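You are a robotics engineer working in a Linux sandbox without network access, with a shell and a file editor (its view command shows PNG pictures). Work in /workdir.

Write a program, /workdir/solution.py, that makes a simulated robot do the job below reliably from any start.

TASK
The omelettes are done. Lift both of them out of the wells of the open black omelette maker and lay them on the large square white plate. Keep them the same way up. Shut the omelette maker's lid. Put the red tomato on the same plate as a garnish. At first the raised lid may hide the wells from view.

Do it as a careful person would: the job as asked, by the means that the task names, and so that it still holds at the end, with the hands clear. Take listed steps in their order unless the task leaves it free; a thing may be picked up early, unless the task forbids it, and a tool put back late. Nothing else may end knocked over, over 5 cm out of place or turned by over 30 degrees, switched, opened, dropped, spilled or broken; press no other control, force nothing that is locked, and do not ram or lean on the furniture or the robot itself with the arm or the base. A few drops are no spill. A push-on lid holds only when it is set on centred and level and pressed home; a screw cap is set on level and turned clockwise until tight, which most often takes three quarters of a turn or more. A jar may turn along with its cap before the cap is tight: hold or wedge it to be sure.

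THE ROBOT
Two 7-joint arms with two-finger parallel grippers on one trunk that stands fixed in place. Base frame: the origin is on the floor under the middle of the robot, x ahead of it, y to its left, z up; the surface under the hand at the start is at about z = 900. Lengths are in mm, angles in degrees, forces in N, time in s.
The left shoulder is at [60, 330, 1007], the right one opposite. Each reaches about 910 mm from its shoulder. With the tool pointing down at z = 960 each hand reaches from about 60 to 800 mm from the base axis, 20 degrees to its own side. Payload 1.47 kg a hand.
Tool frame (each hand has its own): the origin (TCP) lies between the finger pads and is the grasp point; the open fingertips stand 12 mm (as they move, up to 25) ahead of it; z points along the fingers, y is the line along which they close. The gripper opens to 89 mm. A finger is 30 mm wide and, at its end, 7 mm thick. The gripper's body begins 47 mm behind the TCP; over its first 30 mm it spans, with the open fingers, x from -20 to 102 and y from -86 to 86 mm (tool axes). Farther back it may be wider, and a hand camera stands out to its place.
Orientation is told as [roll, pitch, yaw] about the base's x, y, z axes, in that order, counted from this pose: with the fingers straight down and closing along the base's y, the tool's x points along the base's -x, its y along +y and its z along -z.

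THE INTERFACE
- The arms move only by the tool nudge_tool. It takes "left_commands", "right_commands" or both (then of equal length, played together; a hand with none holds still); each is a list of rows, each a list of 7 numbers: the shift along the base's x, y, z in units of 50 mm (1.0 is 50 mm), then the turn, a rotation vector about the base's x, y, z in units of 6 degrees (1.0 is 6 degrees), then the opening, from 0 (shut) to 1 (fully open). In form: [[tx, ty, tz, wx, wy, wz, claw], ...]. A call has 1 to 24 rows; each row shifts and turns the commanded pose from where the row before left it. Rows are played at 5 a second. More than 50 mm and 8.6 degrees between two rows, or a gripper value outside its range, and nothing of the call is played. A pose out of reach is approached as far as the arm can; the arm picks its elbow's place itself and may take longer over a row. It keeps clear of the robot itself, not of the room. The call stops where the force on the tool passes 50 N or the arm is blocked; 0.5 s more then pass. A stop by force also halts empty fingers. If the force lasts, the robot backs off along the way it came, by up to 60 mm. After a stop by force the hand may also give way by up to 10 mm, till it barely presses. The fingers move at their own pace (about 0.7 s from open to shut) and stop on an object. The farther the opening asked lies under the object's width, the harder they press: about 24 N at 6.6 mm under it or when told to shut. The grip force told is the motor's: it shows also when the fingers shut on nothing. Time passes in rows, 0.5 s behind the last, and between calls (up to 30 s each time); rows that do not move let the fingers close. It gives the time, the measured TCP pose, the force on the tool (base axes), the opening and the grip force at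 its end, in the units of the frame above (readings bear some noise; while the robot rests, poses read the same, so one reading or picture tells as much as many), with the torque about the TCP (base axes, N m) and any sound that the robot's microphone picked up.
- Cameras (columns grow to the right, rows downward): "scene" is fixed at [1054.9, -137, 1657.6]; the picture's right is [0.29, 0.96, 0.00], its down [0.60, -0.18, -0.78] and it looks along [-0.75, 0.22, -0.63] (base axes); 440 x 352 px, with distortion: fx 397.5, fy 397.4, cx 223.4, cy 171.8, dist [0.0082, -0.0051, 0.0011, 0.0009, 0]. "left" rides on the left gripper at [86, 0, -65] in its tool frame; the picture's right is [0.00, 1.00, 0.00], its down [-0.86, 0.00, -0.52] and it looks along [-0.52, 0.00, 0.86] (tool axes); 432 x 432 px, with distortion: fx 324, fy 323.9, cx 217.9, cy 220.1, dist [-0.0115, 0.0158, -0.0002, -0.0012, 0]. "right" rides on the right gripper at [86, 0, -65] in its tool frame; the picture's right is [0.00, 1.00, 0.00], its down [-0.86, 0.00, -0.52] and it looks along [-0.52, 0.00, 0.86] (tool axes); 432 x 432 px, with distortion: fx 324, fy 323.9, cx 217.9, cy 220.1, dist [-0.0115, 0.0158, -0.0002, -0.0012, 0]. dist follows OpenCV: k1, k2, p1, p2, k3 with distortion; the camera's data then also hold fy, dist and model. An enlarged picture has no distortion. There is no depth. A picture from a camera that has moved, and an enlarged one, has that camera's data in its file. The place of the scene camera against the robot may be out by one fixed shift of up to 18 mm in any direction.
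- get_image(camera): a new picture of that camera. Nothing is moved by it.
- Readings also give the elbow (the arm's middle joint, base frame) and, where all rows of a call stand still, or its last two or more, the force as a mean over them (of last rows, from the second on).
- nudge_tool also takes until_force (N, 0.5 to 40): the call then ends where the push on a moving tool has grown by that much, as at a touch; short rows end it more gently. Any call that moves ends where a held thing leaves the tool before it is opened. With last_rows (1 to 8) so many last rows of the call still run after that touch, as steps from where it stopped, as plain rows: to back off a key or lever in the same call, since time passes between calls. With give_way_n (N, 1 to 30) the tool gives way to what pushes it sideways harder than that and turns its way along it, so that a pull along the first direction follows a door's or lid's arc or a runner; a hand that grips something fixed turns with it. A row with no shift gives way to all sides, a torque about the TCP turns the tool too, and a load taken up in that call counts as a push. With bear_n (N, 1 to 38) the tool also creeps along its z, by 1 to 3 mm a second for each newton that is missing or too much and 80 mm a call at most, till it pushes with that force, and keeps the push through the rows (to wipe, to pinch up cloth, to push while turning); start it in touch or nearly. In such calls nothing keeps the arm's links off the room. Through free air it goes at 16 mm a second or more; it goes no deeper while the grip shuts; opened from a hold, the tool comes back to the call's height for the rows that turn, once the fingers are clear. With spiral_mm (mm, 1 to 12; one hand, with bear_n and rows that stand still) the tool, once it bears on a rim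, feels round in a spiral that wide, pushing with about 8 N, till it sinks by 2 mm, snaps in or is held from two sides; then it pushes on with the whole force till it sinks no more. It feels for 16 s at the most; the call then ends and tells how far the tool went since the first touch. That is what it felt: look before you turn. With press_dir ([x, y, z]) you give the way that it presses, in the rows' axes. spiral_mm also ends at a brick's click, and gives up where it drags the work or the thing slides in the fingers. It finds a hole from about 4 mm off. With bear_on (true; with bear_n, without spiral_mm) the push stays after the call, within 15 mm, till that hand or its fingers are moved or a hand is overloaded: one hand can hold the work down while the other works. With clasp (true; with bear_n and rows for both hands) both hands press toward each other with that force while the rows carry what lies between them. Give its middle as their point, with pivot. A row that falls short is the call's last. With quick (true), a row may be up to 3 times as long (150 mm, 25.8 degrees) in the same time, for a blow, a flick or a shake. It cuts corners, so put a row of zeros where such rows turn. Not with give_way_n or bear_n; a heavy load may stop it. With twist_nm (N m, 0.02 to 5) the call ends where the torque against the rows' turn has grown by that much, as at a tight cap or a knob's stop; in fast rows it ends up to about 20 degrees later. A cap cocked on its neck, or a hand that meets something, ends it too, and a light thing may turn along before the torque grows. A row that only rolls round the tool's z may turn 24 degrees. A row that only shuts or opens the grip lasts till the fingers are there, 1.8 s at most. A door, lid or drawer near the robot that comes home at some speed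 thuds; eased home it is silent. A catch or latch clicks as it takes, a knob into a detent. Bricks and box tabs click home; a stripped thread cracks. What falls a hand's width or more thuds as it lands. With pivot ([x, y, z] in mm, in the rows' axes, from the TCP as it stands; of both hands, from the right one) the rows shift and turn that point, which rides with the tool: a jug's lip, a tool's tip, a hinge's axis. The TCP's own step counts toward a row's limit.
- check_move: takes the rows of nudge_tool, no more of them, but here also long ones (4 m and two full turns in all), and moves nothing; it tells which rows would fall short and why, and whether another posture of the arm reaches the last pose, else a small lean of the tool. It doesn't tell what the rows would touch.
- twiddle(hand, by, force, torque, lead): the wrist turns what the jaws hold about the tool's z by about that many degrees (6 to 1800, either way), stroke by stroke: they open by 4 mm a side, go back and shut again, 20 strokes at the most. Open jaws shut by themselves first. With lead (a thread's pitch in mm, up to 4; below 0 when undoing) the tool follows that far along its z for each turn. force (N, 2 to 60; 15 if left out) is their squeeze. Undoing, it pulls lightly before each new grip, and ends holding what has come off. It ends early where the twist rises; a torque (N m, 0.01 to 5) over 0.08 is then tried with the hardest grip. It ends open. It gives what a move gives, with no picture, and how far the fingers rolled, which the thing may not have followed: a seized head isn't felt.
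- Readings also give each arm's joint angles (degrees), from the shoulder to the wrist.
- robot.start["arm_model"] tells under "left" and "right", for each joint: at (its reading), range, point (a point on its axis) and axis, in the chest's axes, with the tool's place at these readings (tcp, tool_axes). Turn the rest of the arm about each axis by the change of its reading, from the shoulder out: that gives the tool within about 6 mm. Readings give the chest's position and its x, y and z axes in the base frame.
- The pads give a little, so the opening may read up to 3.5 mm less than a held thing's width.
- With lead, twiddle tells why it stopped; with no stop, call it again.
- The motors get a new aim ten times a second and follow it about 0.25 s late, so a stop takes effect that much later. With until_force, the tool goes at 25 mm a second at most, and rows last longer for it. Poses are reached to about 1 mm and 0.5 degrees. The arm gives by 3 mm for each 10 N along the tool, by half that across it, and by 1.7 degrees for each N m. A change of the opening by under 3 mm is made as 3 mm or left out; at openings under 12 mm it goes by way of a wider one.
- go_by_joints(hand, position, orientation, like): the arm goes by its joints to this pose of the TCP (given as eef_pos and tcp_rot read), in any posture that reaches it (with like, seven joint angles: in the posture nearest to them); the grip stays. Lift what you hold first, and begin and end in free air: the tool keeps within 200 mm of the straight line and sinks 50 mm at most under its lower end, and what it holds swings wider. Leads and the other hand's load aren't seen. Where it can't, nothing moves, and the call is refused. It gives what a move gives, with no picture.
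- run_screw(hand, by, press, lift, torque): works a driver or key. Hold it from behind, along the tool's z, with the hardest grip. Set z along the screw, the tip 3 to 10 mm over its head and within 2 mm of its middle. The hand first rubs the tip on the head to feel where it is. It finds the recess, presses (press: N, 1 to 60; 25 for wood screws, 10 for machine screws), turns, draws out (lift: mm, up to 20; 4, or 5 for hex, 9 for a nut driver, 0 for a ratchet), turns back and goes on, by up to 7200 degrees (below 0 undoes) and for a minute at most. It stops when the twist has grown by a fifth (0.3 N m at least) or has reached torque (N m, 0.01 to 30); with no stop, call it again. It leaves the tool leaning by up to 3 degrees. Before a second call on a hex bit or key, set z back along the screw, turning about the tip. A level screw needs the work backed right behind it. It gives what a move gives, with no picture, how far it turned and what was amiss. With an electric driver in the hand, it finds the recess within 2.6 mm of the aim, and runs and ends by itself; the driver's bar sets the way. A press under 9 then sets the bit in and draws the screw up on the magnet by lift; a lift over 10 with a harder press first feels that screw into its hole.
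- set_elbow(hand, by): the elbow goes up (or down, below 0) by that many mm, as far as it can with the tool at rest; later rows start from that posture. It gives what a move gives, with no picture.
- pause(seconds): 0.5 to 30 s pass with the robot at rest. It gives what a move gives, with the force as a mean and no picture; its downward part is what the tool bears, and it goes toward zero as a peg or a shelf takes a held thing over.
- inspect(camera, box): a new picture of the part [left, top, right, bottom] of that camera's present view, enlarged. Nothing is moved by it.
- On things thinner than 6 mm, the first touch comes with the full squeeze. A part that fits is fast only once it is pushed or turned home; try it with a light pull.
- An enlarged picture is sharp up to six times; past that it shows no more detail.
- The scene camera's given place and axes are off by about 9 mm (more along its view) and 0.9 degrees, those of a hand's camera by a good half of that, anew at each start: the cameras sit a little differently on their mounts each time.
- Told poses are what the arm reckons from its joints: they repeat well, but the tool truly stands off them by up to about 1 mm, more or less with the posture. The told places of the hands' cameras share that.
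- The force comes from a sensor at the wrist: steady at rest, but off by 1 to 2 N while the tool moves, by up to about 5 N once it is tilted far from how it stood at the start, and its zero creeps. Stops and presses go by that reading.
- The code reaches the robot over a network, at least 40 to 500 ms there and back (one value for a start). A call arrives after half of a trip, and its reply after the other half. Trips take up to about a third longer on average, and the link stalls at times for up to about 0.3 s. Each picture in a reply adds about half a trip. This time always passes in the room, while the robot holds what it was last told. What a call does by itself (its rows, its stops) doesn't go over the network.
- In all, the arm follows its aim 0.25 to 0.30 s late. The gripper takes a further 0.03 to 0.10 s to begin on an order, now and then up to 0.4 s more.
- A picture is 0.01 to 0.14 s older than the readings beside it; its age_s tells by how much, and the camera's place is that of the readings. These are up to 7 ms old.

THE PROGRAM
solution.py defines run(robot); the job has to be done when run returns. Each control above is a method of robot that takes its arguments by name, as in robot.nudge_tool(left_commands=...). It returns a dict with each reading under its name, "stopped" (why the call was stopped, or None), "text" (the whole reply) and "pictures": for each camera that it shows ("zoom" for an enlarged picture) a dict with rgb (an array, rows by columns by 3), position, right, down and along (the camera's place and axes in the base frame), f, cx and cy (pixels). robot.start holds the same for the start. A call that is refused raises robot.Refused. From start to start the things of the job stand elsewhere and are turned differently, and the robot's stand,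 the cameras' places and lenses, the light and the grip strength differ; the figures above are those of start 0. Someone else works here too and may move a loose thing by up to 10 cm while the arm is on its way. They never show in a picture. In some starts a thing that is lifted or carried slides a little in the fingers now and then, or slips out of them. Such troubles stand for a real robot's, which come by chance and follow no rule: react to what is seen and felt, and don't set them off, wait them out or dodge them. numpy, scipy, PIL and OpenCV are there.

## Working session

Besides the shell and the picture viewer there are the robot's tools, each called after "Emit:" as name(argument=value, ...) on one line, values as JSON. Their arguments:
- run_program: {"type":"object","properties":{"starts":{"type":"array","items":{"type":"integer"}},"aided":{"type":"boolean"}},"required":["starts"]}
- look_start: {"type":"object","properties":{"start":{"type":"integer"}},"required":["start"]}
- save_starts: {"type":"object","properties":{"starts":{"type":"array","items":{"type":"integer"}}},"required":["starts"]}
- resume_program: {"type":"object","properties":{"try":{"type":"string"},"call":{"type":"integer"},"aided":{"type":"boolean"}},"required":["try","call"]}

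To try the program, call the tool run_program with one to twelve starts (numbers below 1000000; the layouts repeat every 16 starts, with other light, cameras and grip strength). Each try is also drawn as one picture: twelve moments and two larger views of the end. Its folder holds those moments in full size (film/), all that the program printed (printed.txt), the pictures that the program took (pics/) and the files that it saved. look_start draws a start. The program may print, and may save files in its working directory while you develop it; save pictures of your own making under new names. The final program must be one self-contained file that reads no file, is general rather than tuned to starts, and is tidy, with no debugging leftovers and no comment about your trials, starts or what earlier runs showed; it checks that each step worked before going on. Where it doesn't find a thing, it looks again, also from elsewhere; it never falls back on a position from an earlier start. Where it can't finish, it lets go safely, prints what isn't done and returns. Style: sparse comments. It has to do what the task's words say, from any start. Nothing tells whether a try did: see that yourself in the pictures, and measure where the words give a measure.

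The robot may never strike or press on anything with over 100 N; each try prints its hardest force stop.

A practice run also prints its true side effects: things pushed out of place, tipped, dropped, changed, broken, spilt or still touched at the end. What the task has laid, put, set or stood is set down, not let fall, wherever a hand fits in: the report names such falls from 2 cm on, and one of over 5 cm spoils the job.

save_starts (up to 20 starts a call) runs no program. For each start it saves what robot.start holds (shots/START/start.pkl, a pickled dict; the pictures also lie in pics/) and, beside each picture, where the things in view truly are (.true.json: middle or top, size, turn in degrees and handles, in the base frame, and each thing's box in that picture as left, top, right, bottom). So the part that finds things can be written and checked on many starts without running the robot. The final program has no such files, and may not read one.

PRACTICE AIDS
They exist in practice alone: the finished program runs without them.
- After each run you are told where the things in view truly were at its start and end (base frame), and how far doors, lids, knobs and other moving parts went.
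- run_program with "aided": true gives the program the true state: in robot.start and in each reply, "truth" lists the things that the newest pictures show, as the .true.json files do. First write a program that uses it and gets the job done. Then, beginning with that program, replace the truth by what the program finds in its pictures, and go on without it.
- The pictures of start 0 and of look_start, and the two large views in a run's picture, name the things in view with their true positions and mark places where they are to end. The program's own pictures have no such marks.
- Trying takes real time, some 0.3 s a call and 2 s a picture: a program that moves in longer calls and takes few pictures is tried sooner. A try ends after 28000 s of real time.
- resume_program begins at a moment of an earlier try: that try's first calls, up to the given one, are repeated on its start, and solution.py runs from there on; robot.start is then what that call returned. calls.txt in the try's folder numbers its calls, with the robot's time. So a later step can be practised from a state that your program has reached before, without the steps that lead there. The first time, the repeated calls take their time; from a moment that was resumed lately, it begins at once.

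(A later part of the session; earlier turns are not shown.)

Emit:
run_program(starts=[45,46,47,48,49,50,51,52,53,54])

```text
start 45: the program ran to its end; ended at 218 s after 111 calls; force stops 0; side effects: none; picture: runs/020_start45/film.png
truly, at the start (base frame, mm): omelette middle [625.0, 162.0, 948.0]; square dinner plate middle [496.0, -35.0, 915.0], turned 89.0 degrees; omelette middle [648.0, 262.0, 948.0]; omelette maker lid middle [539.0, 233.0, 1038.0], turned to 99.0 degrees (shut 0.0, open 99.0); tomato middle [425.0, -215.0, 934.0]; omelette maker switch middle [519.0, 238.0, 1032.0], turned to -11.0 degrees (shut -11.0, open 11.0); spinach leaf middle [596.0, -177.0, 979.0], turned -167.0 degrees; spinach leaf middle [609.0, -184.0, 975.0], turned -8.0 degrees
truly, at the end (base frame, mm): omelette middle [508.0, -76.0, 919.0]; square dinner plate middle [496.0, -35.0, 915.0], turned 89.0 degrees; omelette middle [510.0, -2.0, 919.0]; omelette maker lid middle [655.0, 207.0, 970.0], turned to -0.0 degrees (shut 0.0, open 99.0); tomato middle [446.0, -46.0, 942.0]; omelette maker switch middle [653.0, 208.0, 991.0], turned to -11.0 degrees (shut -11.0, open 11.0); small whisk middle [477.0, -379.0, 982.0], turned 91.0 degrees; parsley bunch middle [616.0, 443.0, 962.0], turned 90.0 degrees; leaf-shaped mat middle [596.0, 408.0, 901.0], its own corners [[811.0, 250.0, 902.0], [746.0, 491.0, 901.0], [505.0, 595.0, 901.0], [475.0, 243.0, 901.0]], 100% lying open; measuring jug middle [496.0, -365.0, 941.0], turned -112.0 degrees; omelette maker cord middle [523.0, 527.0, 917.0]; omelette maker middle [672.0, 203.0, 932.0], turned 77.0 degrees; spinach leaf middle [596.0, -177.0, 979.0], turned -167.0 degrees; spinach leaf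 middle [621.0, -215.0, 984.0], turned 131.0 degrees; spinach leaf middle [604.0, -203.0, 968.0], turned -20.0 degrees; spinach leaf middle [609.0, -184.0, 975.0], turned -8.0 degrees
truly, parts that move: omelette maker lid turns from 0 (shut) to 99 (open) degrees: 99 at the start, -0 to 99 on the way, -0 at the end; omelette maker switch turns from -11 (shut) to 11 (open) degrees: -11 at the start, -11 to -11 on the way, -11 at the end
75 ['jaws', 'lower_lid'] heard : thud
Both omelettes and the tomato are on the plate, and the lid is shut.

start 46: the program ran to its end; ended at 282 s after 131 calls; force stops 0; side effects: none; picture: runs/020_start46/film.png
truly, at the start (base frame, mm): omelette middle [575.0, 162.0, 948.0]; square dinner plate middle [450.0, -35.0, 915.0], turned 87.0 degrees; omelette middle [598.0, 262.0, 948.0]; omelette maker lid middle [489.0, 233.0, 1038.0], turned to 99.0 degrees (shut 0.0, open 99.0); tomato middle [372.0, -207.0, 934.0]; omelette maker switch middle [469.0, 238.0, 1032.0], turned to -11.0 degrees (shut -11.0, open 11.0); spinach leaf middle [546.0, -177.0, 979.0], turned -167.0 degrees; spinach leaf middle [559.0, -184.0, 975.0], turned -8.0 degrees; spinach leaf middle [564.0, -185.0, 970.0], turned -38.0 degrees; spinach leaf middle [554.0, -203.0, 968.0], turned -20.0 degrees; spinach leaf middle [553.0, -179.0, 954.0], turned 68.0 degrees; spinach leaf middle [571.0, -215.0, 984.0], turned 131.0 degrees; spinach leaf middle [595.0, -179.0, 988.0], turned -95.0 degrees; spinach leaf middle [578.0, -153.0, 958.0], turned -119.0 degrees; spinach leaf middle [588.0, -189.0, 978.0], turned -87.0 degrees; spinach leaf middle [598.0, -159.0, 971.0], turned 100.0 degrees
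truly, at the end (base frame, mm): omelette middle [466.0, -71.0, 919.0]; square dinner plate middle [450.0, -35.0, 915.0], turned 87.0 degrees; omelette middle [467.0, 3.0, 920.0]; omelette maker lid middle [604.0, 209.0, 970.0], turned to -0.0 degrees (shut 0.0, open 99.0); tomato middle [404.0, -31.0, 942.0]; omelette maker switch middle [602.0, 210.0, 991.0], turned to -11.0 degrees (shut -11.0, open 11.0); small whisk middle [427.0, -379.0, 982.0], turned 91.0 degrees; parsley bunch middle [566.0, 443.0, 962.0], turned 90.0 degrees; measuring jug middle [446.0, -365.0, 941.0], turned -112.0 degrees; leaf-shaped mat middle [545.0, 408.0, 901.0], its own corners [[761.0, 250.0, 902.0], [696.0, 491.0, 901.0], [455.0, 595.0, 901.0], [424.0, 243.0, 901.0]], 100% lying open; omelette maker cord middle [472.0, 528.0, 917.0]; spinach leaf middle [546.0, -177.0, 979.0], turned -167.0 degrees; omelette maker middle [621.0, 205.0, 932.0], turned 77.0 degrees; spinach leaf middle [571.0, -215.0, 984.0], turned 131.0 degrees; spinach leaf middle [554.0, -203.0, 968.0], turned -20.0 degrees; spinach leaf middle [559.0, -184.0, 975.0], turned -8.0 degrees
truly, parts that move: omelette maker lid turns from 0 (shut) to 99 (open) degrees: 99 at the start, -0 to 99 on the way, -0 at the end; omelette maker switch turns from -11 (shut) to 11 (open) degrees: -11 at the start, -11 to -11 on the way, -11 at the end
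75 ['jaws', 'lower_lid'] heard : thud
101 ['lay_tomato', 'garnish'] stopped in row 4 (right hand): the held thing left the tool; the commanded pose is now the
Both omelettes and the tomato are on the plate, and the lid is shut.

start 47: the program ran to its end; ended at 197 s after 110 calls; force stops 0; side effects: none; picture: runs/020_start47/film.png
truly, at the start (base frame, mm): omelette middle [575.0, 112.0, 948.0]; square dinner plate middle [445.0, -85.0, 915.0], turned 89.0 degrees; omelette middle [598.0, 212.0, 948.0]; omelette maker lid middle [489.0, 183.0, 1038.0], turned to 99.0 degrees (shut 0.0, open 99.0); tomato middle [370.0, -290.0, 934.0]; omelette maker switch middle [469.0, 188.0, 1032.0], turned to -11.0 degrees (shut -11.0, open 11.0); omelette maker middle [620.0, 154.0, 933.0], turned 77.0 degrees; spinach leaf middle [546.0, -227.0, 979.0], turned -167.0 degrees; parsley bunch middle [566.0, 393.0, 962.0], turned 90.0 degrees; spinach leaf middle [559.0, -234.0, 975.0], turned -8.0 degrees; spinach leaf middle [564.0, -235.0, 970.0], turned -38.0 degrees; spinach leaf middle [553.0, -229.0, 954.0], turned 68.0 degrees; spinach leaf middle [554.0, -253.0, 968.0], turned -20.0 degrees; spinach leaf middle [595.0, -229.0, 988.0], turned -95.0 degrees; spinach leaf middle [571.0, -265.0, 984.0], turned 131.0 degrees; spinach leaf middle [578.0, -203.0, 958.0], turned -119.0 degrees
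truly, at the end (base frame, mm): omelette middle [461.0, -121.0, 919.0]; square dinner plate middle [445.0, -84.0, 915.0], turned 89.0 degrees; omelette middle [460.0, -47.0, 919.0]; omelette maker lid middle [612.0, 157.0, 970.0], turned to -0.0 degrees (shut 0.0, open 99.0); tomato middle [396.0, -91.0, 942.0]; omelette maker switch middle [610.0, 157.0, 991.0], turned to -11.0 degrees (shut -11.0, open 11.0); parsley bunch middle [566.0, 393.0, 962.0], turned 90.0 degrees; small whisk middle [427.0, -429.0, 982.0], turned 91.0 degrees; leaf-shaped mat middle [546.0, 358.0, 901.0], its own corners [[761.0, 200.0, 902.0], [696.0, 441.0, 901.0], [455.0, 545.0, 901.0], [425.0, 193.0, 901.0]], 100% lying open; omelette maker cord middle [475.0, 475.0, 917.0]; measuring jug middle [446.0, -415.0, 941.0], turned -112.0 degrees; omelette maker middle [629.0, 153.0, 932.0], turned 78.0 degrees; spinach leaf middle [546.0, -227.0, 979.0], turned -167.0 degrees; spinach leaf middle [571.0, -265.0, 984.0], turned 131.0 degrees; spinach leaf middle [554.0, -253.0, 968.0], turned -20.0 degrees; spinach leaf middle [559.0, -234.0, 975.0], turned -8.0 degrees
truly, parts that move: omelette maker lid turns from 0 (shut) to 99 (open) degrees: 99 at the start, -0 to 99 on the way, -0 at the end; omelette maker switch turns from -11 (shut) to 11 (open) degrees: -11 at the start, -11 to -11 on the way, -11 at the end
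74 ['jaws', 'lower_lid'] heard : thud
Both omelettes and the tomato are on the plate, and the lid is shut.

start 48: the program ran to its end; ended at 208 s after 111 calls; force stops 0; side effects: none; picture: runs/020_start48/film.png
truly, at the start (base frame, mm): omelette middle [575.0, 162.0, 948.0]; square dinner plate middle [445.0, -35.0, 915.0], turned 89.0 degrees; omelette middle [598.0, 262.0, 948.0]; omelette maker lid middle [489.0, 233.0, 1038.0], turned to 99.0 degrees (shut 0.0, open 99.0); tomato middle [389.0, -233.0, 934.0]; omelette maker switch middle [469.0, 238.0, 1032.0], turned to -11.0 degrees (shut -11.0, open 11.0); spinach leaf middle [546.0, -177.0, 979.0], turned -167.0 degrees; omelette maker middle [620.0, 204.0, 933.0], turned 77.0 degrees; spinach leaf middle [559.0, -184.0, 975.0], turned -8.0 degrees; spinach leaf middle [554.0, -203.0, 968.0], turned -20.0 degrees; spinach leaf middle [571.0, -215.0, 984.0], turned 131.0 degrees; spinach leaf middle [553.0, -179.0, 954.0], turned 68.0 degrees; spinach leaf middle [595.0, -179.0, 988.0], turned -95.0 degrees; spinach leaf middle [578.0, -153.0, 958.0], turned -119.0 degrees; spinach leaf middle [588.0, -189.0, 978.0], turned -87.0 degrees; parsley bunch middle [566.0, 443.0, 962.0], turned 90.0 degrees
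truly, at the end (base frame, mm): omelette middle [454.0, -71.0, 918.0]; square dinner plate middle [445.0, -35.0, 915.0], turned 89.0 degrees; omelette middle [456.0, 3.0, 919.0]; omelette maker lid middle [604.0, 208.0, 970.0], turned to -0.0 degrees (shut 0.0, open 99.0); tomato middle [395.0, -39.0, 942.0]; omelette maker switch middle [602.0, 209.0, 991.0], turned to -11.0 degrees (shut -11.0, open 11.0); parsley bunch middle [566.0, 443.0, 962.0], turned 90.0 degrees; small whisk middle [427.0, -379.0, 982.0], turned 91.0 degrees; leaf-shaped mat middle [545.0, 408.0, 901.0], its own corners [[761.0, 250.0, 902.0], [696.0, 491.0, 901.0], [455.0, 595.0, 901.0], [424.0, 243.0, 901.0]], 100% lying open; omelette maker cord middle [472.0, 527.0, 917.0]; omelette maker middle [621.0, 204.0, 932.0], turned 78.0 degrees; measuring jug middle [446.0, -365.0, 941.0], turned -112.0 degrees; spinach leaf middle [546.0, -177.0, 979.0], turned -167.0 degrees; spinach leaf middle [571.0, -215.0, 984.0], turned 131.0 degrees; spinach leaf middle [554.0, -203.0, 968.0], turned -20.0 degrees; spinach leaf middle [559.0, -184.0, 975.0], turned -8.0 degrees
truly, parts that move: omelette maker lid turns from 0 (shut) to 99 (open) degrees: 99 at the start, -0 to 99 on the way, -0 at the end; omelette maker switch turns from -11 (shut) to 11 (open) degrees: -11 at the start, -11 to -11 on the way, -11 at the end
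76 ['jaws', 'lower_lid'] heard : thud
Both omelettes and the tomato are on the plate, and the lid is shut.

start 49: the program ran to its end; ended at 212 s after 109 calls; force stops 0; side effects: none; picture: runs/020_start49/film.png
truly, at the start (base frame, mm): omelette middle [575.0, 112.0, 948.0]; square dinner plate middle [446.0, -84.0, 915.0], turned 89.0 degrees; omelette middle [598.0, 212.0, 948.0]; omelette maker lid middle [489.0, 184.0, 1038.0], turned to 99.0 degrees (shut 0.0, open 99.0); tomato middle [387.0, -262.0, 934.0]; omelette maker switch middle [469.0, 188.0, 1032.0], turned to -11.0 degrees (shut -11.0, open 11.0); spinach leaf middle [546.0, -227.0, 979.0], turned -167.0 degrees; omelette maker middle [620.0, 154.0, 933.0], turned 77.0 degrees; spinach leaf middle [559.0, -234.0, 975.0], turned -8.0 degrees; spinach leaf middle [564.0, -235.0, 970.0], turned -38.0 degrees; spinach leaf middle [553.0, -229.0, 954.0], turned 68.0 degrees; spinach leaf middle [554.0, -253.0, 968.0], turned -20.0 degrees; spinach leaf middle [578.0, -203.0, 958.0], turned -119.0 degrees; parsley bunch middle [565.0, 393.0, 962.0], turned 90.0 degrees; spinach leaf middle [595.0, -229.0, 988.0], turned -95.0 degrees; spinach leaf middle [571.0, -265.0, 984.0], turned 131.0 degrees
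truly, at the end (base frame, mm): omelette middle [461.0, -125.0, 919.0]; square dinner plate middle [446.0, -84.0, 915.0], turned 89.0 degrees; omelette middle [460.0, -52.0, 919.0]; omelette maker lid middle [606.0, 160.0, 970.0], turned to -0.0 degrees (shut 0.0, open 99.0); tomato middle [397.0, -94.0, 941.0]; omelette maker switch middle [604.0, 160.0, 991.0], turned to -11.0 degrees (shut -11.0, open 11.0); small whisk middle [427.0, -429.0, 982.0], turned 91.0 degrees; parsley bunch middle [565.0, 393.0, 962.0], turned 90.0 degrees; leaf-shaped mat middle [545.0, 358.0, 901.0], its own corners [[761.0, 200.0, 902.0], [696.0, 441.0, 901.0], [455.0, 545.0, 901.0], [425.0, 193.0, 901.0]], 100% lying open; measuring jug middle [447.0, -415.0, 941.0], turned -112.0 degrees; omelette maker middle [623.0, 156.0, 932.0], turned 79.0 degrees; omelette maker cord middle [472.0, 476.0, 917.0]; spinach leaf middle [546.0, -227.0, 979.0], turned -167.0 degrees; spinach leaf middle [571.0, -265.0, 984.0], turned 131.0 degrees; spinach leaf middle [554.0, -253.0, 968.0], turned -20.0 degrees; spinach leaf middle [559.0, -234.0, 975.0], turned -8.0 degrees
truly, parts that move: omelette maker lid turns from 0 (shut) to 99 (open) degrees: 99 at the start, -0 to 99 on the way, -0 at the end; omelette maker switch turns from -11 (shut) to 11 (open) degrees: -11 at the start, -11 to -11 on the way, -11 at the end
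74 ['jaws', 'lower_lid'] heard : thud
Both omelettes and the tomato are on the plate, and the lid is shut.

start 50: the program ran to its end; ended at 219 s after 108 calls; force stops 0; side effects: none; picture: runs/020_start50/film.png
truly, at the start (base frame, mm): omelette middle [575.0, 112.0, 948.0]; square dinner plate middle [446.0, -84.0, 915.0], turned 89.0 degrees; omelette middle [598.0, 212.0, 948.0]; omelette maker lid middle [489.0, 184.0, 1038.0], turned to 99.0 degrees (shut 0.0, open 99.0); tomato middle [352.0, -271.0, 934.0]; omelette maker switch middle [469.0, 188.0, 1032.0], turned to -11.0 degrees (shut -11.0, open 11.0); spinach leaf middle [546.0, -227.0, 979.0], turned -167.0 degrees; spinach leaf middle [559.0, -234.0, 975.0], turned -8.0 degrees; spinach leaf middle [564.0, -235.0, 970.0], turned -38.0 degrees; spinach leaf middle [553.0, -229.0, 954.0], turned 68.0 degrees; spinach leaf middle [554.0, -253.0, 968.0], turned -20.0 degrees; spinach leaf middle [571.0, -265.0, 984.0], turned 131.0 degrees; spinach leaf middle [595.0, -229.0, 988.0], turned -95.0 degrees; spinach leaf middle [578.0, -203.0, 958.0], turned -119.0 degrees; spinach leaf middle [588.0, -239.0, 978.0], turned -87.0 degrees; spinach leaf middle [599.0, -209.0, 971.0], turned 100.0 degrees
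truly, at the end (base frame, mm): omelette middle [461.0, -121.0, 919.0]; square dinner plate middle [446.0, -84.0, 915.0], turned 89.0 degrees; omelette middle [460.0, -48.0, 919.0]; omelette maker lid middle [604.0, 159.0, 970.0], turned to -0.0 degrees (shut 0.0, open 99.0); tomato middle [399.0, -91.0, 942.0]; omelette maker switch middle [602.0, 160.0, 991.0], turned to -11.0 degrees (shut -11.0, open 11.0); parsley bunch middle [565.0, 393.0, 962.0], turned 90.0 degrees; small whisk middle [427.0, -429.0, 982.0], turned 91.0 degrees; leaf-shaped mat middle [545.0, 358.0, 901.0], its own corners [[761.0, 200.0, 902.0], [696.0, 441.0, 901.0], [455.0, 545.0, 901.0], [424.0, 193.0, 901.0]], 100% lying open; omelette maker cord middle [472.0, 478.0, 917.0]; measuring jug middle [447.0, -415.0, 941.0], turned -112.0 degrees; omelette maker middle [621.0, 155.0, 932.0], turned 77.0 degrees; spinach leaf middle [546.0, -227.0, 979.0], turned -167.0 degrees; spinach leaf middle [571.0, -265.0, 984.0], turned 131.0 degrees; spinach leaf middle [554.0, -253.0, 968.0], turned -20.0 degrees; spinach leaf middle [559.0, -234.0, 975.0], turned -8.0 degrees
truly, parts that move: omelette maker lid turns from 0 (shut) to 99 (open) degrees: 99 at the start, -0 to 99 on the way, -0 at the end; omelette maker switch turns from -11 (shut) to 11 (open) degrees: -11 at the start, -11 to -11 on the way, -11 at the end
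73 ['jaws', 'lower_lid'] heard : thud
Both omelettes and the tomato are on the plate, and the lid is shut.

start 51: the program ran to its end; ended at 188 s after 108 calls; force stops 0; side effects: none; picture: runs/020_start51/film.png
truly, at the start (base frame, mm): omelette middle [625.0, 112.0, 948.0]; square dinner plate middle [496.0, -84.0, 915.0], turned 89.0 degrees; omelette middle [648.0, 212.0, 948.0]; omelette maker lid middle [539.0, 183.0, 1038.0], turned to 99.0 degrees (shut 0.0, open 99.0); tomato middle [438.0, -264.0, 934.0]; omelette maker switch middle [519.0, 188.0, 1032.0], turned to -11.0 degrees (shut -11.0, open 11.0); spinach leaf middle [596.0, -227.0, 979.0], turned -167.0 degrees; omelette maker middle [670.0, 154.0, 933.0], turned 77.0 degrees; spinach leaf middle [609.0, -234.0, 975.0], turned -8.0 degrees
truly, at the end (base frame, mm): omelette middle [507.0, -119.0, 919.0]; square dinner plate middle [496.0, -84.0, 915.0], turned 89.0 degrees; omelette middle [508.0, -45.0, 920.0]; omelette maker lid middle [654.0, 159.0, 970.0], turned to -0.0 degrees (shut 0.0, open 99.0); tomato middle [445.0, -90.0, 942.0]; omelette maker switch middle [653.0, 160.0, 991.0], turned to -11.0 degrees (shut -11.0, open 11.0); parsley bunch middle [616.0, 393.0, 962.0], turned 90.0 degrees; small whisk middle [477.0, -429.0, 982.0], turned 91.0 degrees; leaf-shaped mat middle [595.0, 358.0, 901.0], its own corners [[811.0, 200.0, 902.0], [746.0, 441.0, 901.0], [505.0, 545.0, 901.0], [474.0, 193.0, 901.0]], 100% lying open; omelette maker cord middle [522.0, 477.0, 917.0]; measuring jug middle [496.0, -415.0, 941.0], turned -112.0 degrees; omelette maker middle [671.0, 156.0, 932.0], turned 78.0 degrees; spinach leaf middle [596.0,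 -227.0, 979.0], turned -167.0 degrees; spinach leaf middle [621.0, -265.0, 984.0], turned 131.0 degrees; spinach leaf middle [604.0, -253.0, 968.0], turned -20.0 degrees; spinach leaf middle [609.0, -234.0, 975.0], turned -8.0 degrees
truly, parts that move: omelette maker lid turns from 0 (shut) to 99 (open) degrees: 99 at the start, -0 to 99 on the way, -0 at the end; omelette maker switch turns from -11 (shut) to 11 (open) degrees: -11 at the start, -11 to -11 on the way, -11 at the end
73 ['jaws', 'lower_lid'] heard : thud
Both omelettes and the tomato are on the plate, and the lid is shut.

start 52: the program ran to its end; ended at 182 s after 110 calls; force stops 0; side effects: none; picture: runs/020_start52/film.png
truly, at the start (base frame, mm): omelette middle [575.0, 162.0, 948.0]; square dinner plate middle [446.0, -34.0, 915.0], turned 89.0 degrees; omelette middle [598.0, 262.0, 948.0]; omelette maker lid middle [489.0, 234.0, 1038.0], turned to 99.0 degrees (shut 0.0, open 99.0); tomato middle [352.0, -222.0, 934.0]; omelette maker switch middle [469.0, 238.0, 1032.0], turned to -11.0 degrees (shut -11.0, open 11.0); spinach leaf middle [546.0, -177.0, 979.0], turned -167.0 degrees; spinach leaf middle [559.0, -184.0, 975.0], turned -8.0 degrees; spinach leaf middle [554.0, -203.0, 968.0], turned -20.0 degrees; spinach leaf middle [564.0, -185.0, 970.0], turned -38.0 degrees; spinach leaf middle [571.0, -215.0, 984.0], turned 131.0 degrees; spinach leaf middle [553.0, -179.0, 954.0], turned 68.0 degrees; spinach leaf middle [595.0, -179.0, 988.0], turned -95.0 degrees; spinach leaf middle [578.0, -153.0, 958.0], turned -119.0 degrees; spinach leaf middle [588.0, -189.0, 978.0], turned -87.0 degrees; spinach leaf middle [599.0, -159.0, 971.0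], turned 100.0 degrees
truly, at the end (base frame, mm): omelette middle [464.0, -74.0, 919.0]; square dinner plate middle [446.0, -35.0, 915.0], turned 89.0 degrees; omelette middle [465.0, -4.0, 919.0]; omelette maker lid middle [604.0, 209.0, 970.0], turned to -0.0 degrees (shut 0.0, open 99.0); tomato middle [401.0, -45.0, 942.0]; omelette maker switch middle [602.0, 210.0, 991.0], turned to -11.0 degrees (shut -11.0, open 11.0); small whisk middle [427.0, -379.0, 982.0], turned 91.0 degrees; parsley bunch middle [565.0, 443.0, 962.0], turned 90.0 degrees; measuring jug middle [447.0, -365.0, 941.0], turned -112.0 degrees; leaf-shaped mat middle [545.0, 408.0, 901.0], its own corners [[761.0, 250.0, 902.0], [696.0, 491.0, 901.0], [455.0, 595.0, 901.0], [424.0, 243.0, 901.0]], 100% lying open; omelette maker cord middle [472.0, 528.0, 917.0]; omelette maker middle [621.0, 205.0, 932.0], turned 77.0 degrees; spinach leaf middle [546.0, -177.0, 979.0], turned -167.0 degrees; spinach leaf middle [571.0, -215.0, 984.0], turned 131.0 degrees; spinach leaf middle [554.0, -203.0, 968.0], turned -20.0 degrees; spinach leaf middle [559.0, -184.0, 975.0], turned -8.0 degrees
truly, parts that move: omelette maker lid turns from 0 (shut) to 99 (open) degrees: 99 at the start, -0 to 99 on the way, -0 at the end; omelette maker switch turns from -11 (shut) to 11 (open) degrees: -11 at the start, -11 to -11 on the way, -11 at the end
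75 ['jaws', 'lower_lid'] heard : thud
Both omelettes and the tomato are on the plate, and the lid is shut.

start 53: the program ran to its end; ended at 226 s after 107 calls; force stops 0; side effects: none; picture: runs/020_start53/film.png
truly, at the start (base frame, mm): omelette middle [625.0, 112.0, 948.0]; square dinner plate middle [496.0, -84.0, 915.0], turned 89.0 degrees; omelette middle [648.0, 212.0, 948.0]; omelette maker lid middle [539.0, 183.0, 1038.0], turned to 99.0 degrees (shut 0.0, open 99.0); tomato middle [415.0, -267.0, 934.0]; omelette maker switch middle [519.0, 188.0, 1032.0], turned to -11.0 degrees (shut -11.0, open 11.0); spinach leaf middle [596.0, -227.0, 979.0], turned -167.0 degrees; omelette maker middle [670.0, 154.0, 933.0], turned 77.0 degrees; spinach leaf middle [609.0, -234.0, 975.0], turned -8.0 degrees
truly, at the end (base frame, mm): omelette middle [505.0, -121.0, 918.0]; square dinner plate middle [496.0, -84.0, 915.0], turned 89.0 degrees; omelette middle [508.0, -48.0, 919.0]; omelette maker lid middle [655.0, 159.0, 970.0], turned to -0.0 degrees (shut 0.0, open 99.0); tomato middle [446.0, -90.0, 942.0]; omelette maker switch middle [653.0, 159.0, 991.0], turned to -11.0 degrees (shut -11.0, open 11.0); parsley bunch middle [616.0, 393.0, 962.0], turned 90.0 degrees; small whisk middle [477.0, -429.0, 982.0], turned 91.0 degrees; leaf-shaped mat middle [595.0, 358.0, 901.0], its own corners [[811.0, 200.0, 902.0], [746.0, 441.0, 901.0], [505.0, 545.0, 901.0], [475.0, 193.0, 901.0]], 100% lying open; omelette maker cord middle [523.0, 477.0, 917.0]; omelette maker middle [672.0, 155.0, 932.0], turned 77.0 degrees; measuring jug middle [496.0, -415.0, 941.0], turned -112.0 degrees; spinach leaf middle [596.0,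 -227.0, 979.0], turned -167.0 degrees; spinach leaf middle [621.0, -265.0, 984.0], turned 131.0 degrees; spinach leaf middle [604.0, -253.0, 968.0], turned -20.0 degrees; spinach leaf middle [609.0, -234.0, 975.0], turned -8.0 degrees
truly, parts that move: omelette maker lid turns from 0 (shut) to 99 (open) degrees: 99 at the start, -0 to 99 on the way, -0 at the end; omelette maker switch turns from -11 (shut) to 11 (open) degrees: -11 at the start, -11 to -11 on the way, -11 at the end
72 ['jaws', 'lower_lid'] heard : thud
Both omelettes and the tomato are on the plate, and the lid is shut.

start 54: the program ran to its end; ended at 207 s after 109 calls; force stops 0; side effects: none; picture: runs/020_start54/film.png
truly, at the start (base frame, mm): omelette middle [625.0, 162.0, 948.0]; square dinner plate middle [496.0, -34.0, 915.0], turned 89.0 degrees; omelette middle [648.0, 262.0, 948.0]; omelette maker lid middle [539.0, 234.0, 1038.0], turned to 99.0 degrees (shut 0.0, open 99.0); tomato middle [401.0, -214.0, 934.0]; omelette maker switch middle [519.0, 238.0, 1032.0], turned to -11.0 degrees (shut -11.0, open 11.0); spinach leaf middle [596.0, -177.0, 979.0], turned -167.0 degrees; spinach leaf middle [609.0, -184.0, 975.0], turned -8.0 degrees; spinach leaf middle [604.0, -203.0, 968.0], turned -20.0 degrees; spinach leaf middle [603.0, -179.0, 954.0], turned 68.0 degrees; spinach leaf middle [621.0, -215.0, 984.0], turned 131.0 degrees; small whisk middle [477.0, -379.0, 982.0], turned 91.0 degrees; spinach leaf middle [645.0, -179.0, 988.0], turned -95.0 degrees; spinach leaf middle [628.0, -153.0, 958.0], turned -119.0 degrees; omelette maker middle [670.0, 204.0, 933.0], turned 77.0 degrees
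truly, at the end (base frame, mm): omelette middle [512.0, -73.0, 919.0]; square dinner plate middle [496.0, -34.0, 915.0], turned 89.0 degrees; omelette middle [514.0, 0.0, 919.0]; omelette maker lid middle [654.0, 209.0, 970.0], turned to -0.0 degrees (shut 0.0, open 99.0); tomato middle [450.0, -42.0, 942.0]; omelette maker switch middle [652.0, 210.0, 991.0], turned to -11.0 degrees (shut -11.0, open 11.0); small whisk middle [477.0, -379.0, 982.0], turned 91.0 degrees; parsley bunch middle [615.0, 443.0, 962.0], turned 90.0 degrees; leaf-shaped mat middle [595.0, 408.0, 901.0], its own corners [[811.0, 250.0, 902.0], [746.0, 491.0, 901.0], [505.0, 595.0, 901.0], [474.0, 243.0, 901.0]], 100% lying open; measuring jug middle [497.0, -365.0, 941.0], turned -112.0 degrees; omelette maker cord middle [522.0, 528.0, 917.0]; omelette maker middle [671.0, 205.0, 932.0], turned 77.0 degrees; spinach leaf middle [596.0, -177.0, 979.0], turned -167.0 degrees; spinach leaf middle [621.0, -215.0, 984.0], turned 131.0 degrees; spinach leaf middle [604.0, -203.0, 968.0], turned -20.0 degrees; spinach leaf middle [609.0, -184.0, 975.0], turned -8.0 degrees
truly, parts that move: omelette maker lid turns from 0 (shut) to 99 (open) degrees: 99 at the start, -0 to 99 on the way, -0 at the end; omelette maker switch turns from -11 (shut) to 11 (open) degrees: -11 at the start, -11 to -11 on the way, -11 at the end
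74 ['jaws', 'lower_lid'] heard : thud
Both omelettes and the tomato are on the plate, and the lid is shut.
```

```bash
cd /workdir; python dev/log.py 20:46 84 131 | cut -c1-190; echo; python dev/log.py 20:47 56 82 | cut -c1-190
```

```text
84 181.6 l travel<shut_lid [ 363.9  321.2 1241.2] [ 0.  0. -6.] F [0.1 0.1 0.2] w 88.8 g 0.0  
85 get_image {'camera': 'right'} ['watch_plate']
86 185.5 r travel<take_tomato [ 323.7 -206.2 1200.8] [  0.  -0. -25.] F [-0.8 -0.7 -0.6] w 88.8 g 0.0  
87 get_image {'camera': 'right'} ['take_tomato']
88 189.7 r travel<take_tomato [ 374.  -206.6 1149.5] [  -0.   -0. -100.] F [-0.3 -0.7 -0.3] w 88.8 g 0.1  
89 get_image {'camera': 'right'} ['take_tomato']
90 194.5 r travel<take_tomato [ 371.4 -207.3 1114.3] [  0.   0. 180.] F [-0.3 -0.2 -0.6] w 88.8 g 0.1  
91 198.9 r take_tomato<garnish [ 371.1 -207.3 1039.9] [  -0.    0. -180.] F [ 0.  -0.4 -0.5] w 88.8 g 0.0  
92 get_image {'camera': 'right'} ['take_tomato']
93 202.7 r take_tomato<garnish [ 371.3 -207.3  995.2] [ -0.   0. 180.] F [-0.3 -0.1 -0.2] w 88.8 g 0.0  
94 get_image {'camera': 'right'} ['take_tomato']
95 207.3 r take_tomato<garnish [ 371.1 -207.7  940.8] [  -0.   -0. -180.] F [-0.1 -0.3 -0.6] w 88.8 g 0.1  
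96 208.7 r jaws<take_tomato [ 370.9 -207.5  940.9] [  -0.    0. -180.] F [-0.2 -0.3 -0.6] w 75.9 g 0.0  
97 210.0 r jaws<take_tomato [ 370.9 -207.5  940.9] [  -0.    0. -180.] F [-0.3 -0.2 -0.6] w 72.8 g 0.1  
98 211.8 r jaws<take_tomato [ 370.9 -207.5  940.9] [  -0.    0. -180.] F [-0.4 -0.3 -0.6] w 70.0 g 0.0  
99 213.6 r jaws<take_tomato [ 370.9 -207.5  941. ] [  -0.    0. -180.] F [-0.4 -0.3 -0.3] w 67.2 g 0.7  
100 215.8 r jaws<take_tomato [ 371.  -207.5  941.1] [  -0.    0. -180.] F [-0.5 -0.6  1.7] w 65.2 g 5.7  
101 218.0 r lay_tomato<garnish [ 371.2 -207.3  985. ] [  -0.    0. -180.] F [ 0.2 -0.4 -0.7] w 64.1 g 0.0 nd): the held thing left the tool; 
102 219.5 r jaws<garnish [ 371.1 -207.3  984.9] [  -0.    0. -180.] F [ 0.1 -0.4 -0.7] w 80.1 g 0.0  
103 221.4 r travel<garnish [ 370.8 -207.  1114.9] [  -0.    0. -180.] F [ 0.  -0.3 -0.5] w 80.1 g 0.0  
104 224.4 r travel<garnish [ 371.3 -207.2 1169.9] [   0.    0. -120.] F [-0.4 -0.3 -1. ] w 80.1 g 0.1  
105 228.9 r travel<watch_plate [ 263.8 -222.7 1260.2] [14.  1. -5.] F [-0.3 -2.   0.1] w 88.8 g 0.1  
106 get_image {'camera': 'right'} ['watch_plate']
107 232.0 r travel<take_tomato [ 315.3 -209.2 1200.2] [  0.  -0. -25.] F [-0.7 -0.5 -0.5] w 88.8 g 0.1  
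108 get_image {'camera': 'right'} ['take_tomato']
109 236.3 r travel<take_tomato [ 364.7 -210.2 1148.8] [  -0.    0. -100.] F [-0.4 -0.4 -0.4] w 88.8 g 0.1  
110 get_image {'camera': 'right'} ['take_tomato']
111 239.4 r travel<take_tomato [ 364.8 -210.3 1115.1] [   0.    0. -135.] F [-0.3 -0.3 -0.8] w 88.8 g 0.0  
112 243.7 r take_tomato<garnish [ 365.  -210.4 1038.1] [   0.    0. -135.] F [-0.1 -0.7 -0.4] w 88.8 g 0.1  
113 get_image {'camera': 'right'} ['take_tomato']
114 247.7 r take_tomato<garnish [ 363.4 -211.4  996. ] [   0.    0. -135.] F [-0.3 -0.2 -0.8] w 88.8 g 0.1  
115 get_image {'camera': 'right'} ['take_tomato']
116 252.2 r take_tomato<garnish [ 363.  -210.8  940.4] [  -0.   -0. -135.] F [-0.1 -0.3 -0.1] w 88.8 g 0.1  
117 254.1 r jaws<take_tomato [ 362.9 -210.8  940.3] [  -0.   -0. -135.] F [ 0.1 -0.2 -0.2] w 75.9 g 0.0  
118 255.4 r jaws<take_tomato [ 362.9 -210.8  940.4] [  -0.   -0. -135.] F [-0.2 -0.1 -0.1] w 72.8 g 0.0  
119 257.2 r jaws<take_tomato [ 362.9 -210.8  940.3] [  -0.   -0. -135.] F [-0.2 -0.2 -0.3] w 70.0 g 0.0  
120 258.4 r jaws<take_tomato [ 363.  -210.9  940.6] [  -0.   -0. -135.] F [ 0.1 -0.6  0.1] w 67.2 g 1.3  
121 259.9 r jaws<take_tomato [ 363.1 -211.   940.9] [  -0.   -0. -135.] F [-0.2 -0.7  0.8] w 65.5 g 6.7  
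122 261.9 r lay_tomato<garnish [ 363.1 -211.   986.1] [  -0.    0. -135.] F [-0.2  0.1 -2.5] w 65.2 g 5.3  
123 264.6 r lay_tomato<garnish [404.7 -31.4 985.5] [ -0.  -0. -90.] F [-0.3 -0.2 -2.2] w 65.2 g 5.1  
124 get_image {'camera': 'left'} ['lay_tomato']
125 267.9 r lay_tomato<garnish [405.6 -31.5 976. ] [  0.   0. -90.] F [-0.2 -0.2 -2.3] w 65.2 g 5.4  
126 271.3 r lower<lay_tomato [405.9 -31.7 950. ] [ -0.   0. -90.] F [-0.9 -0.3 -1. ] w 65.5 g 6.1 and): the force on the tool change 
127 272.8 r jaws<garnish [405.8 -31.8 950. ] [ -0.   0. -90.] F [-0.7 -0.2 -0.5] w 80.4 g 0.0  
128 274.9 r travel<garnish [ 404.8  -32.5 1114.3] [ -0.   0. -90.] F [-0.3  0.  -0.5] w 80.4 g 0.1  
129 277.0 r travel<garnish [ 405.2  -32.  1169.6] [  -0.    0. -120.] F [-0.4  0.  -0.4] w 80.4 g 0.0  
130 281.4 r travel<watch_plate [ 262.3 -223.  1260.1] [15.  1. -5.] F [ 0.  -1.3  0. ] w 88.5 g 0.0  
131 get_image {'camera': 'right'} ['watch_plate']

56 get_image {'camera': 'right'} ['watch_plate']
57 107.7 l travel<serve_omelettes [ 309.1   98.9 1239.7] [-0.  0. 71.] F [ 0.   0.  -0.2] w 52.0 g 0.0  
58 110.8 l travel<locate_lid [ 334.7  216.4 1259.8] [ -0.  -0. -12.] F [ 0.2 -0.2 -0.3] w 88.7 g 0.1  
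59 get_image {'camera': 'left'} ['locate_lid']
60 115.9 l travel<lower_lid [ 434.6  195.7 1188.4] [-55.   0.  78.] F [-2.9  1.8  0.4] w 50.0 g 0.0  
61 118.6 l lower_lid<shut_lid [ 472.9  186.6 1161.5] [-55.   0.  78.] F [-3.2  1.7  0. ] w 50.0 g 0.0  
62 120.7 l jaws<lower_lid [ 473.6  186.8 1160.2] [-54.   0.  78.] F [-2.8  1.9 -1.7] w 25.9 g 27.9  
63 122.0 l lower_lid<shut_lid [ 503.3  180.  1166. ] [-54.   0.  78.] F [-5.8  2.  -6.7] w 26.8 g 27.8  
64 123.2 l lower_lid<shut_lid [ 537.8  172.5 1166.4] [-54.   0.  78.] F [-6.2  1.  -1.3] w 27.5 g 27.5  
65 124.5 l lower_lid<shut_lid [ 572.1  164.8 1158.9] [-55.   0.  78.] F [-4.3 -0.3  2.6] w 27.5 g 28.4  
66 125.8 l lower_lid<shut_lid [ 604.9  157.4 1146. ] [-55.   0.  78.] F [-3.  -0.9  2.4] w 26.5 g 27.1  
67 127.1 l lower_lid<shut_lid [ 634.6  151.1 1128.2] [-54.   0.  78.] F [-2.2 -1.7  3.9] w 25.2 g 28.2  
68 128.4 l lower_lid<shut_lid [ 661.6  144.7 1106. ] [-54.   0.  78.] F [-2.1 -1.6  4.8] w 26.5 g 27.9  
69 129.7 l lower_lid<shut_lid [ 686.2  141.  1077.6] [-42.   0.  78.] F [-2.3 -0.3 -2.5] w 26.5 g 27.2  
70 131.0 l lower_lid<shut_lid [ 704.2  137.4 1048.5] [-30.   0.  78.] F [-3.4 -0.8 -2.9] w 25.9 g 27.8  
71 132.3 l lower_lid<shut_lid [ 715.   135.  1022.6] [-20.   1.  78.] F [-3.8 -0.8 -2.2] w 25.6 g 27.9  
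72 133.3 l lower_lid<shut_lid [ 718.   134.2 1006.6] [-19.   0.  79.] F [-2.2 -1.8  1.2] w 25.9 g 28.0  
73 135.6 l jaws<lower_lid [ 717.4  134.2 1009.6] [-20.   0.  79.] F [-4.5 -1.2 -3.3] w 25.9 g 27.8  
74 138.3 l jaws<lower_lid [ 717.3  134.3 1007.4] [-20.   0.  78.] F [-1.1  0.6 -0.2] w 28.4 g 0.0  THUD
75 139.8 l jaws<lower_lid [ 717.3  134.3 1007.5] [-20.   0.  78.] F [-1.3  0.4 -0.2] w 31.7 g 0.2  
76 140.7 l jaws<lower_lid [ 717.3  134.3 1007.5] [-20.   0.  78.] F [-1.1  0.5 -0.1] w 34.4 g 0.0  
77 141.6 l jaws<lower_lid [ 717.3  134.3 1007.5] [-20.   0.  78.] F [-1.1  0.4 -0.3] w 37.6 g 0.0  
78 142.4 l jaws<lower_lid [ 717.3  134.3 1007.5] [-20.   0.  78.] F [-1.1  0.4 -0.2] w 40.3 g 0.0  
79 143.3 l jaws<lower_lid [ 717.3  134.3 1007.5] [-20.   0.  78.] F [-1.2  0.6 -0.2] w 43.6 g 0.1  
80 144.6 l shift<lower_lid [ 699.3  139.  1064.1] [-20.   0.  78.] F [-1.4  0.6 -0.2] w 43.6 g 0.1  
81 145.8 l travel<lid_rests_shut [ 697.8  140.5 1027.9] [-20.  -0.  78.] F [-1.3  0.5 -0.8] w 0.0 g 20.7  
82 149.7 l lid_rests_shut<shut_lid [711.5 137.5 991.8] [-20.   0.  78.] F [-2.   0.8  1.2] w 0.0 g 20.5 nd): the force on the tool changed 
```

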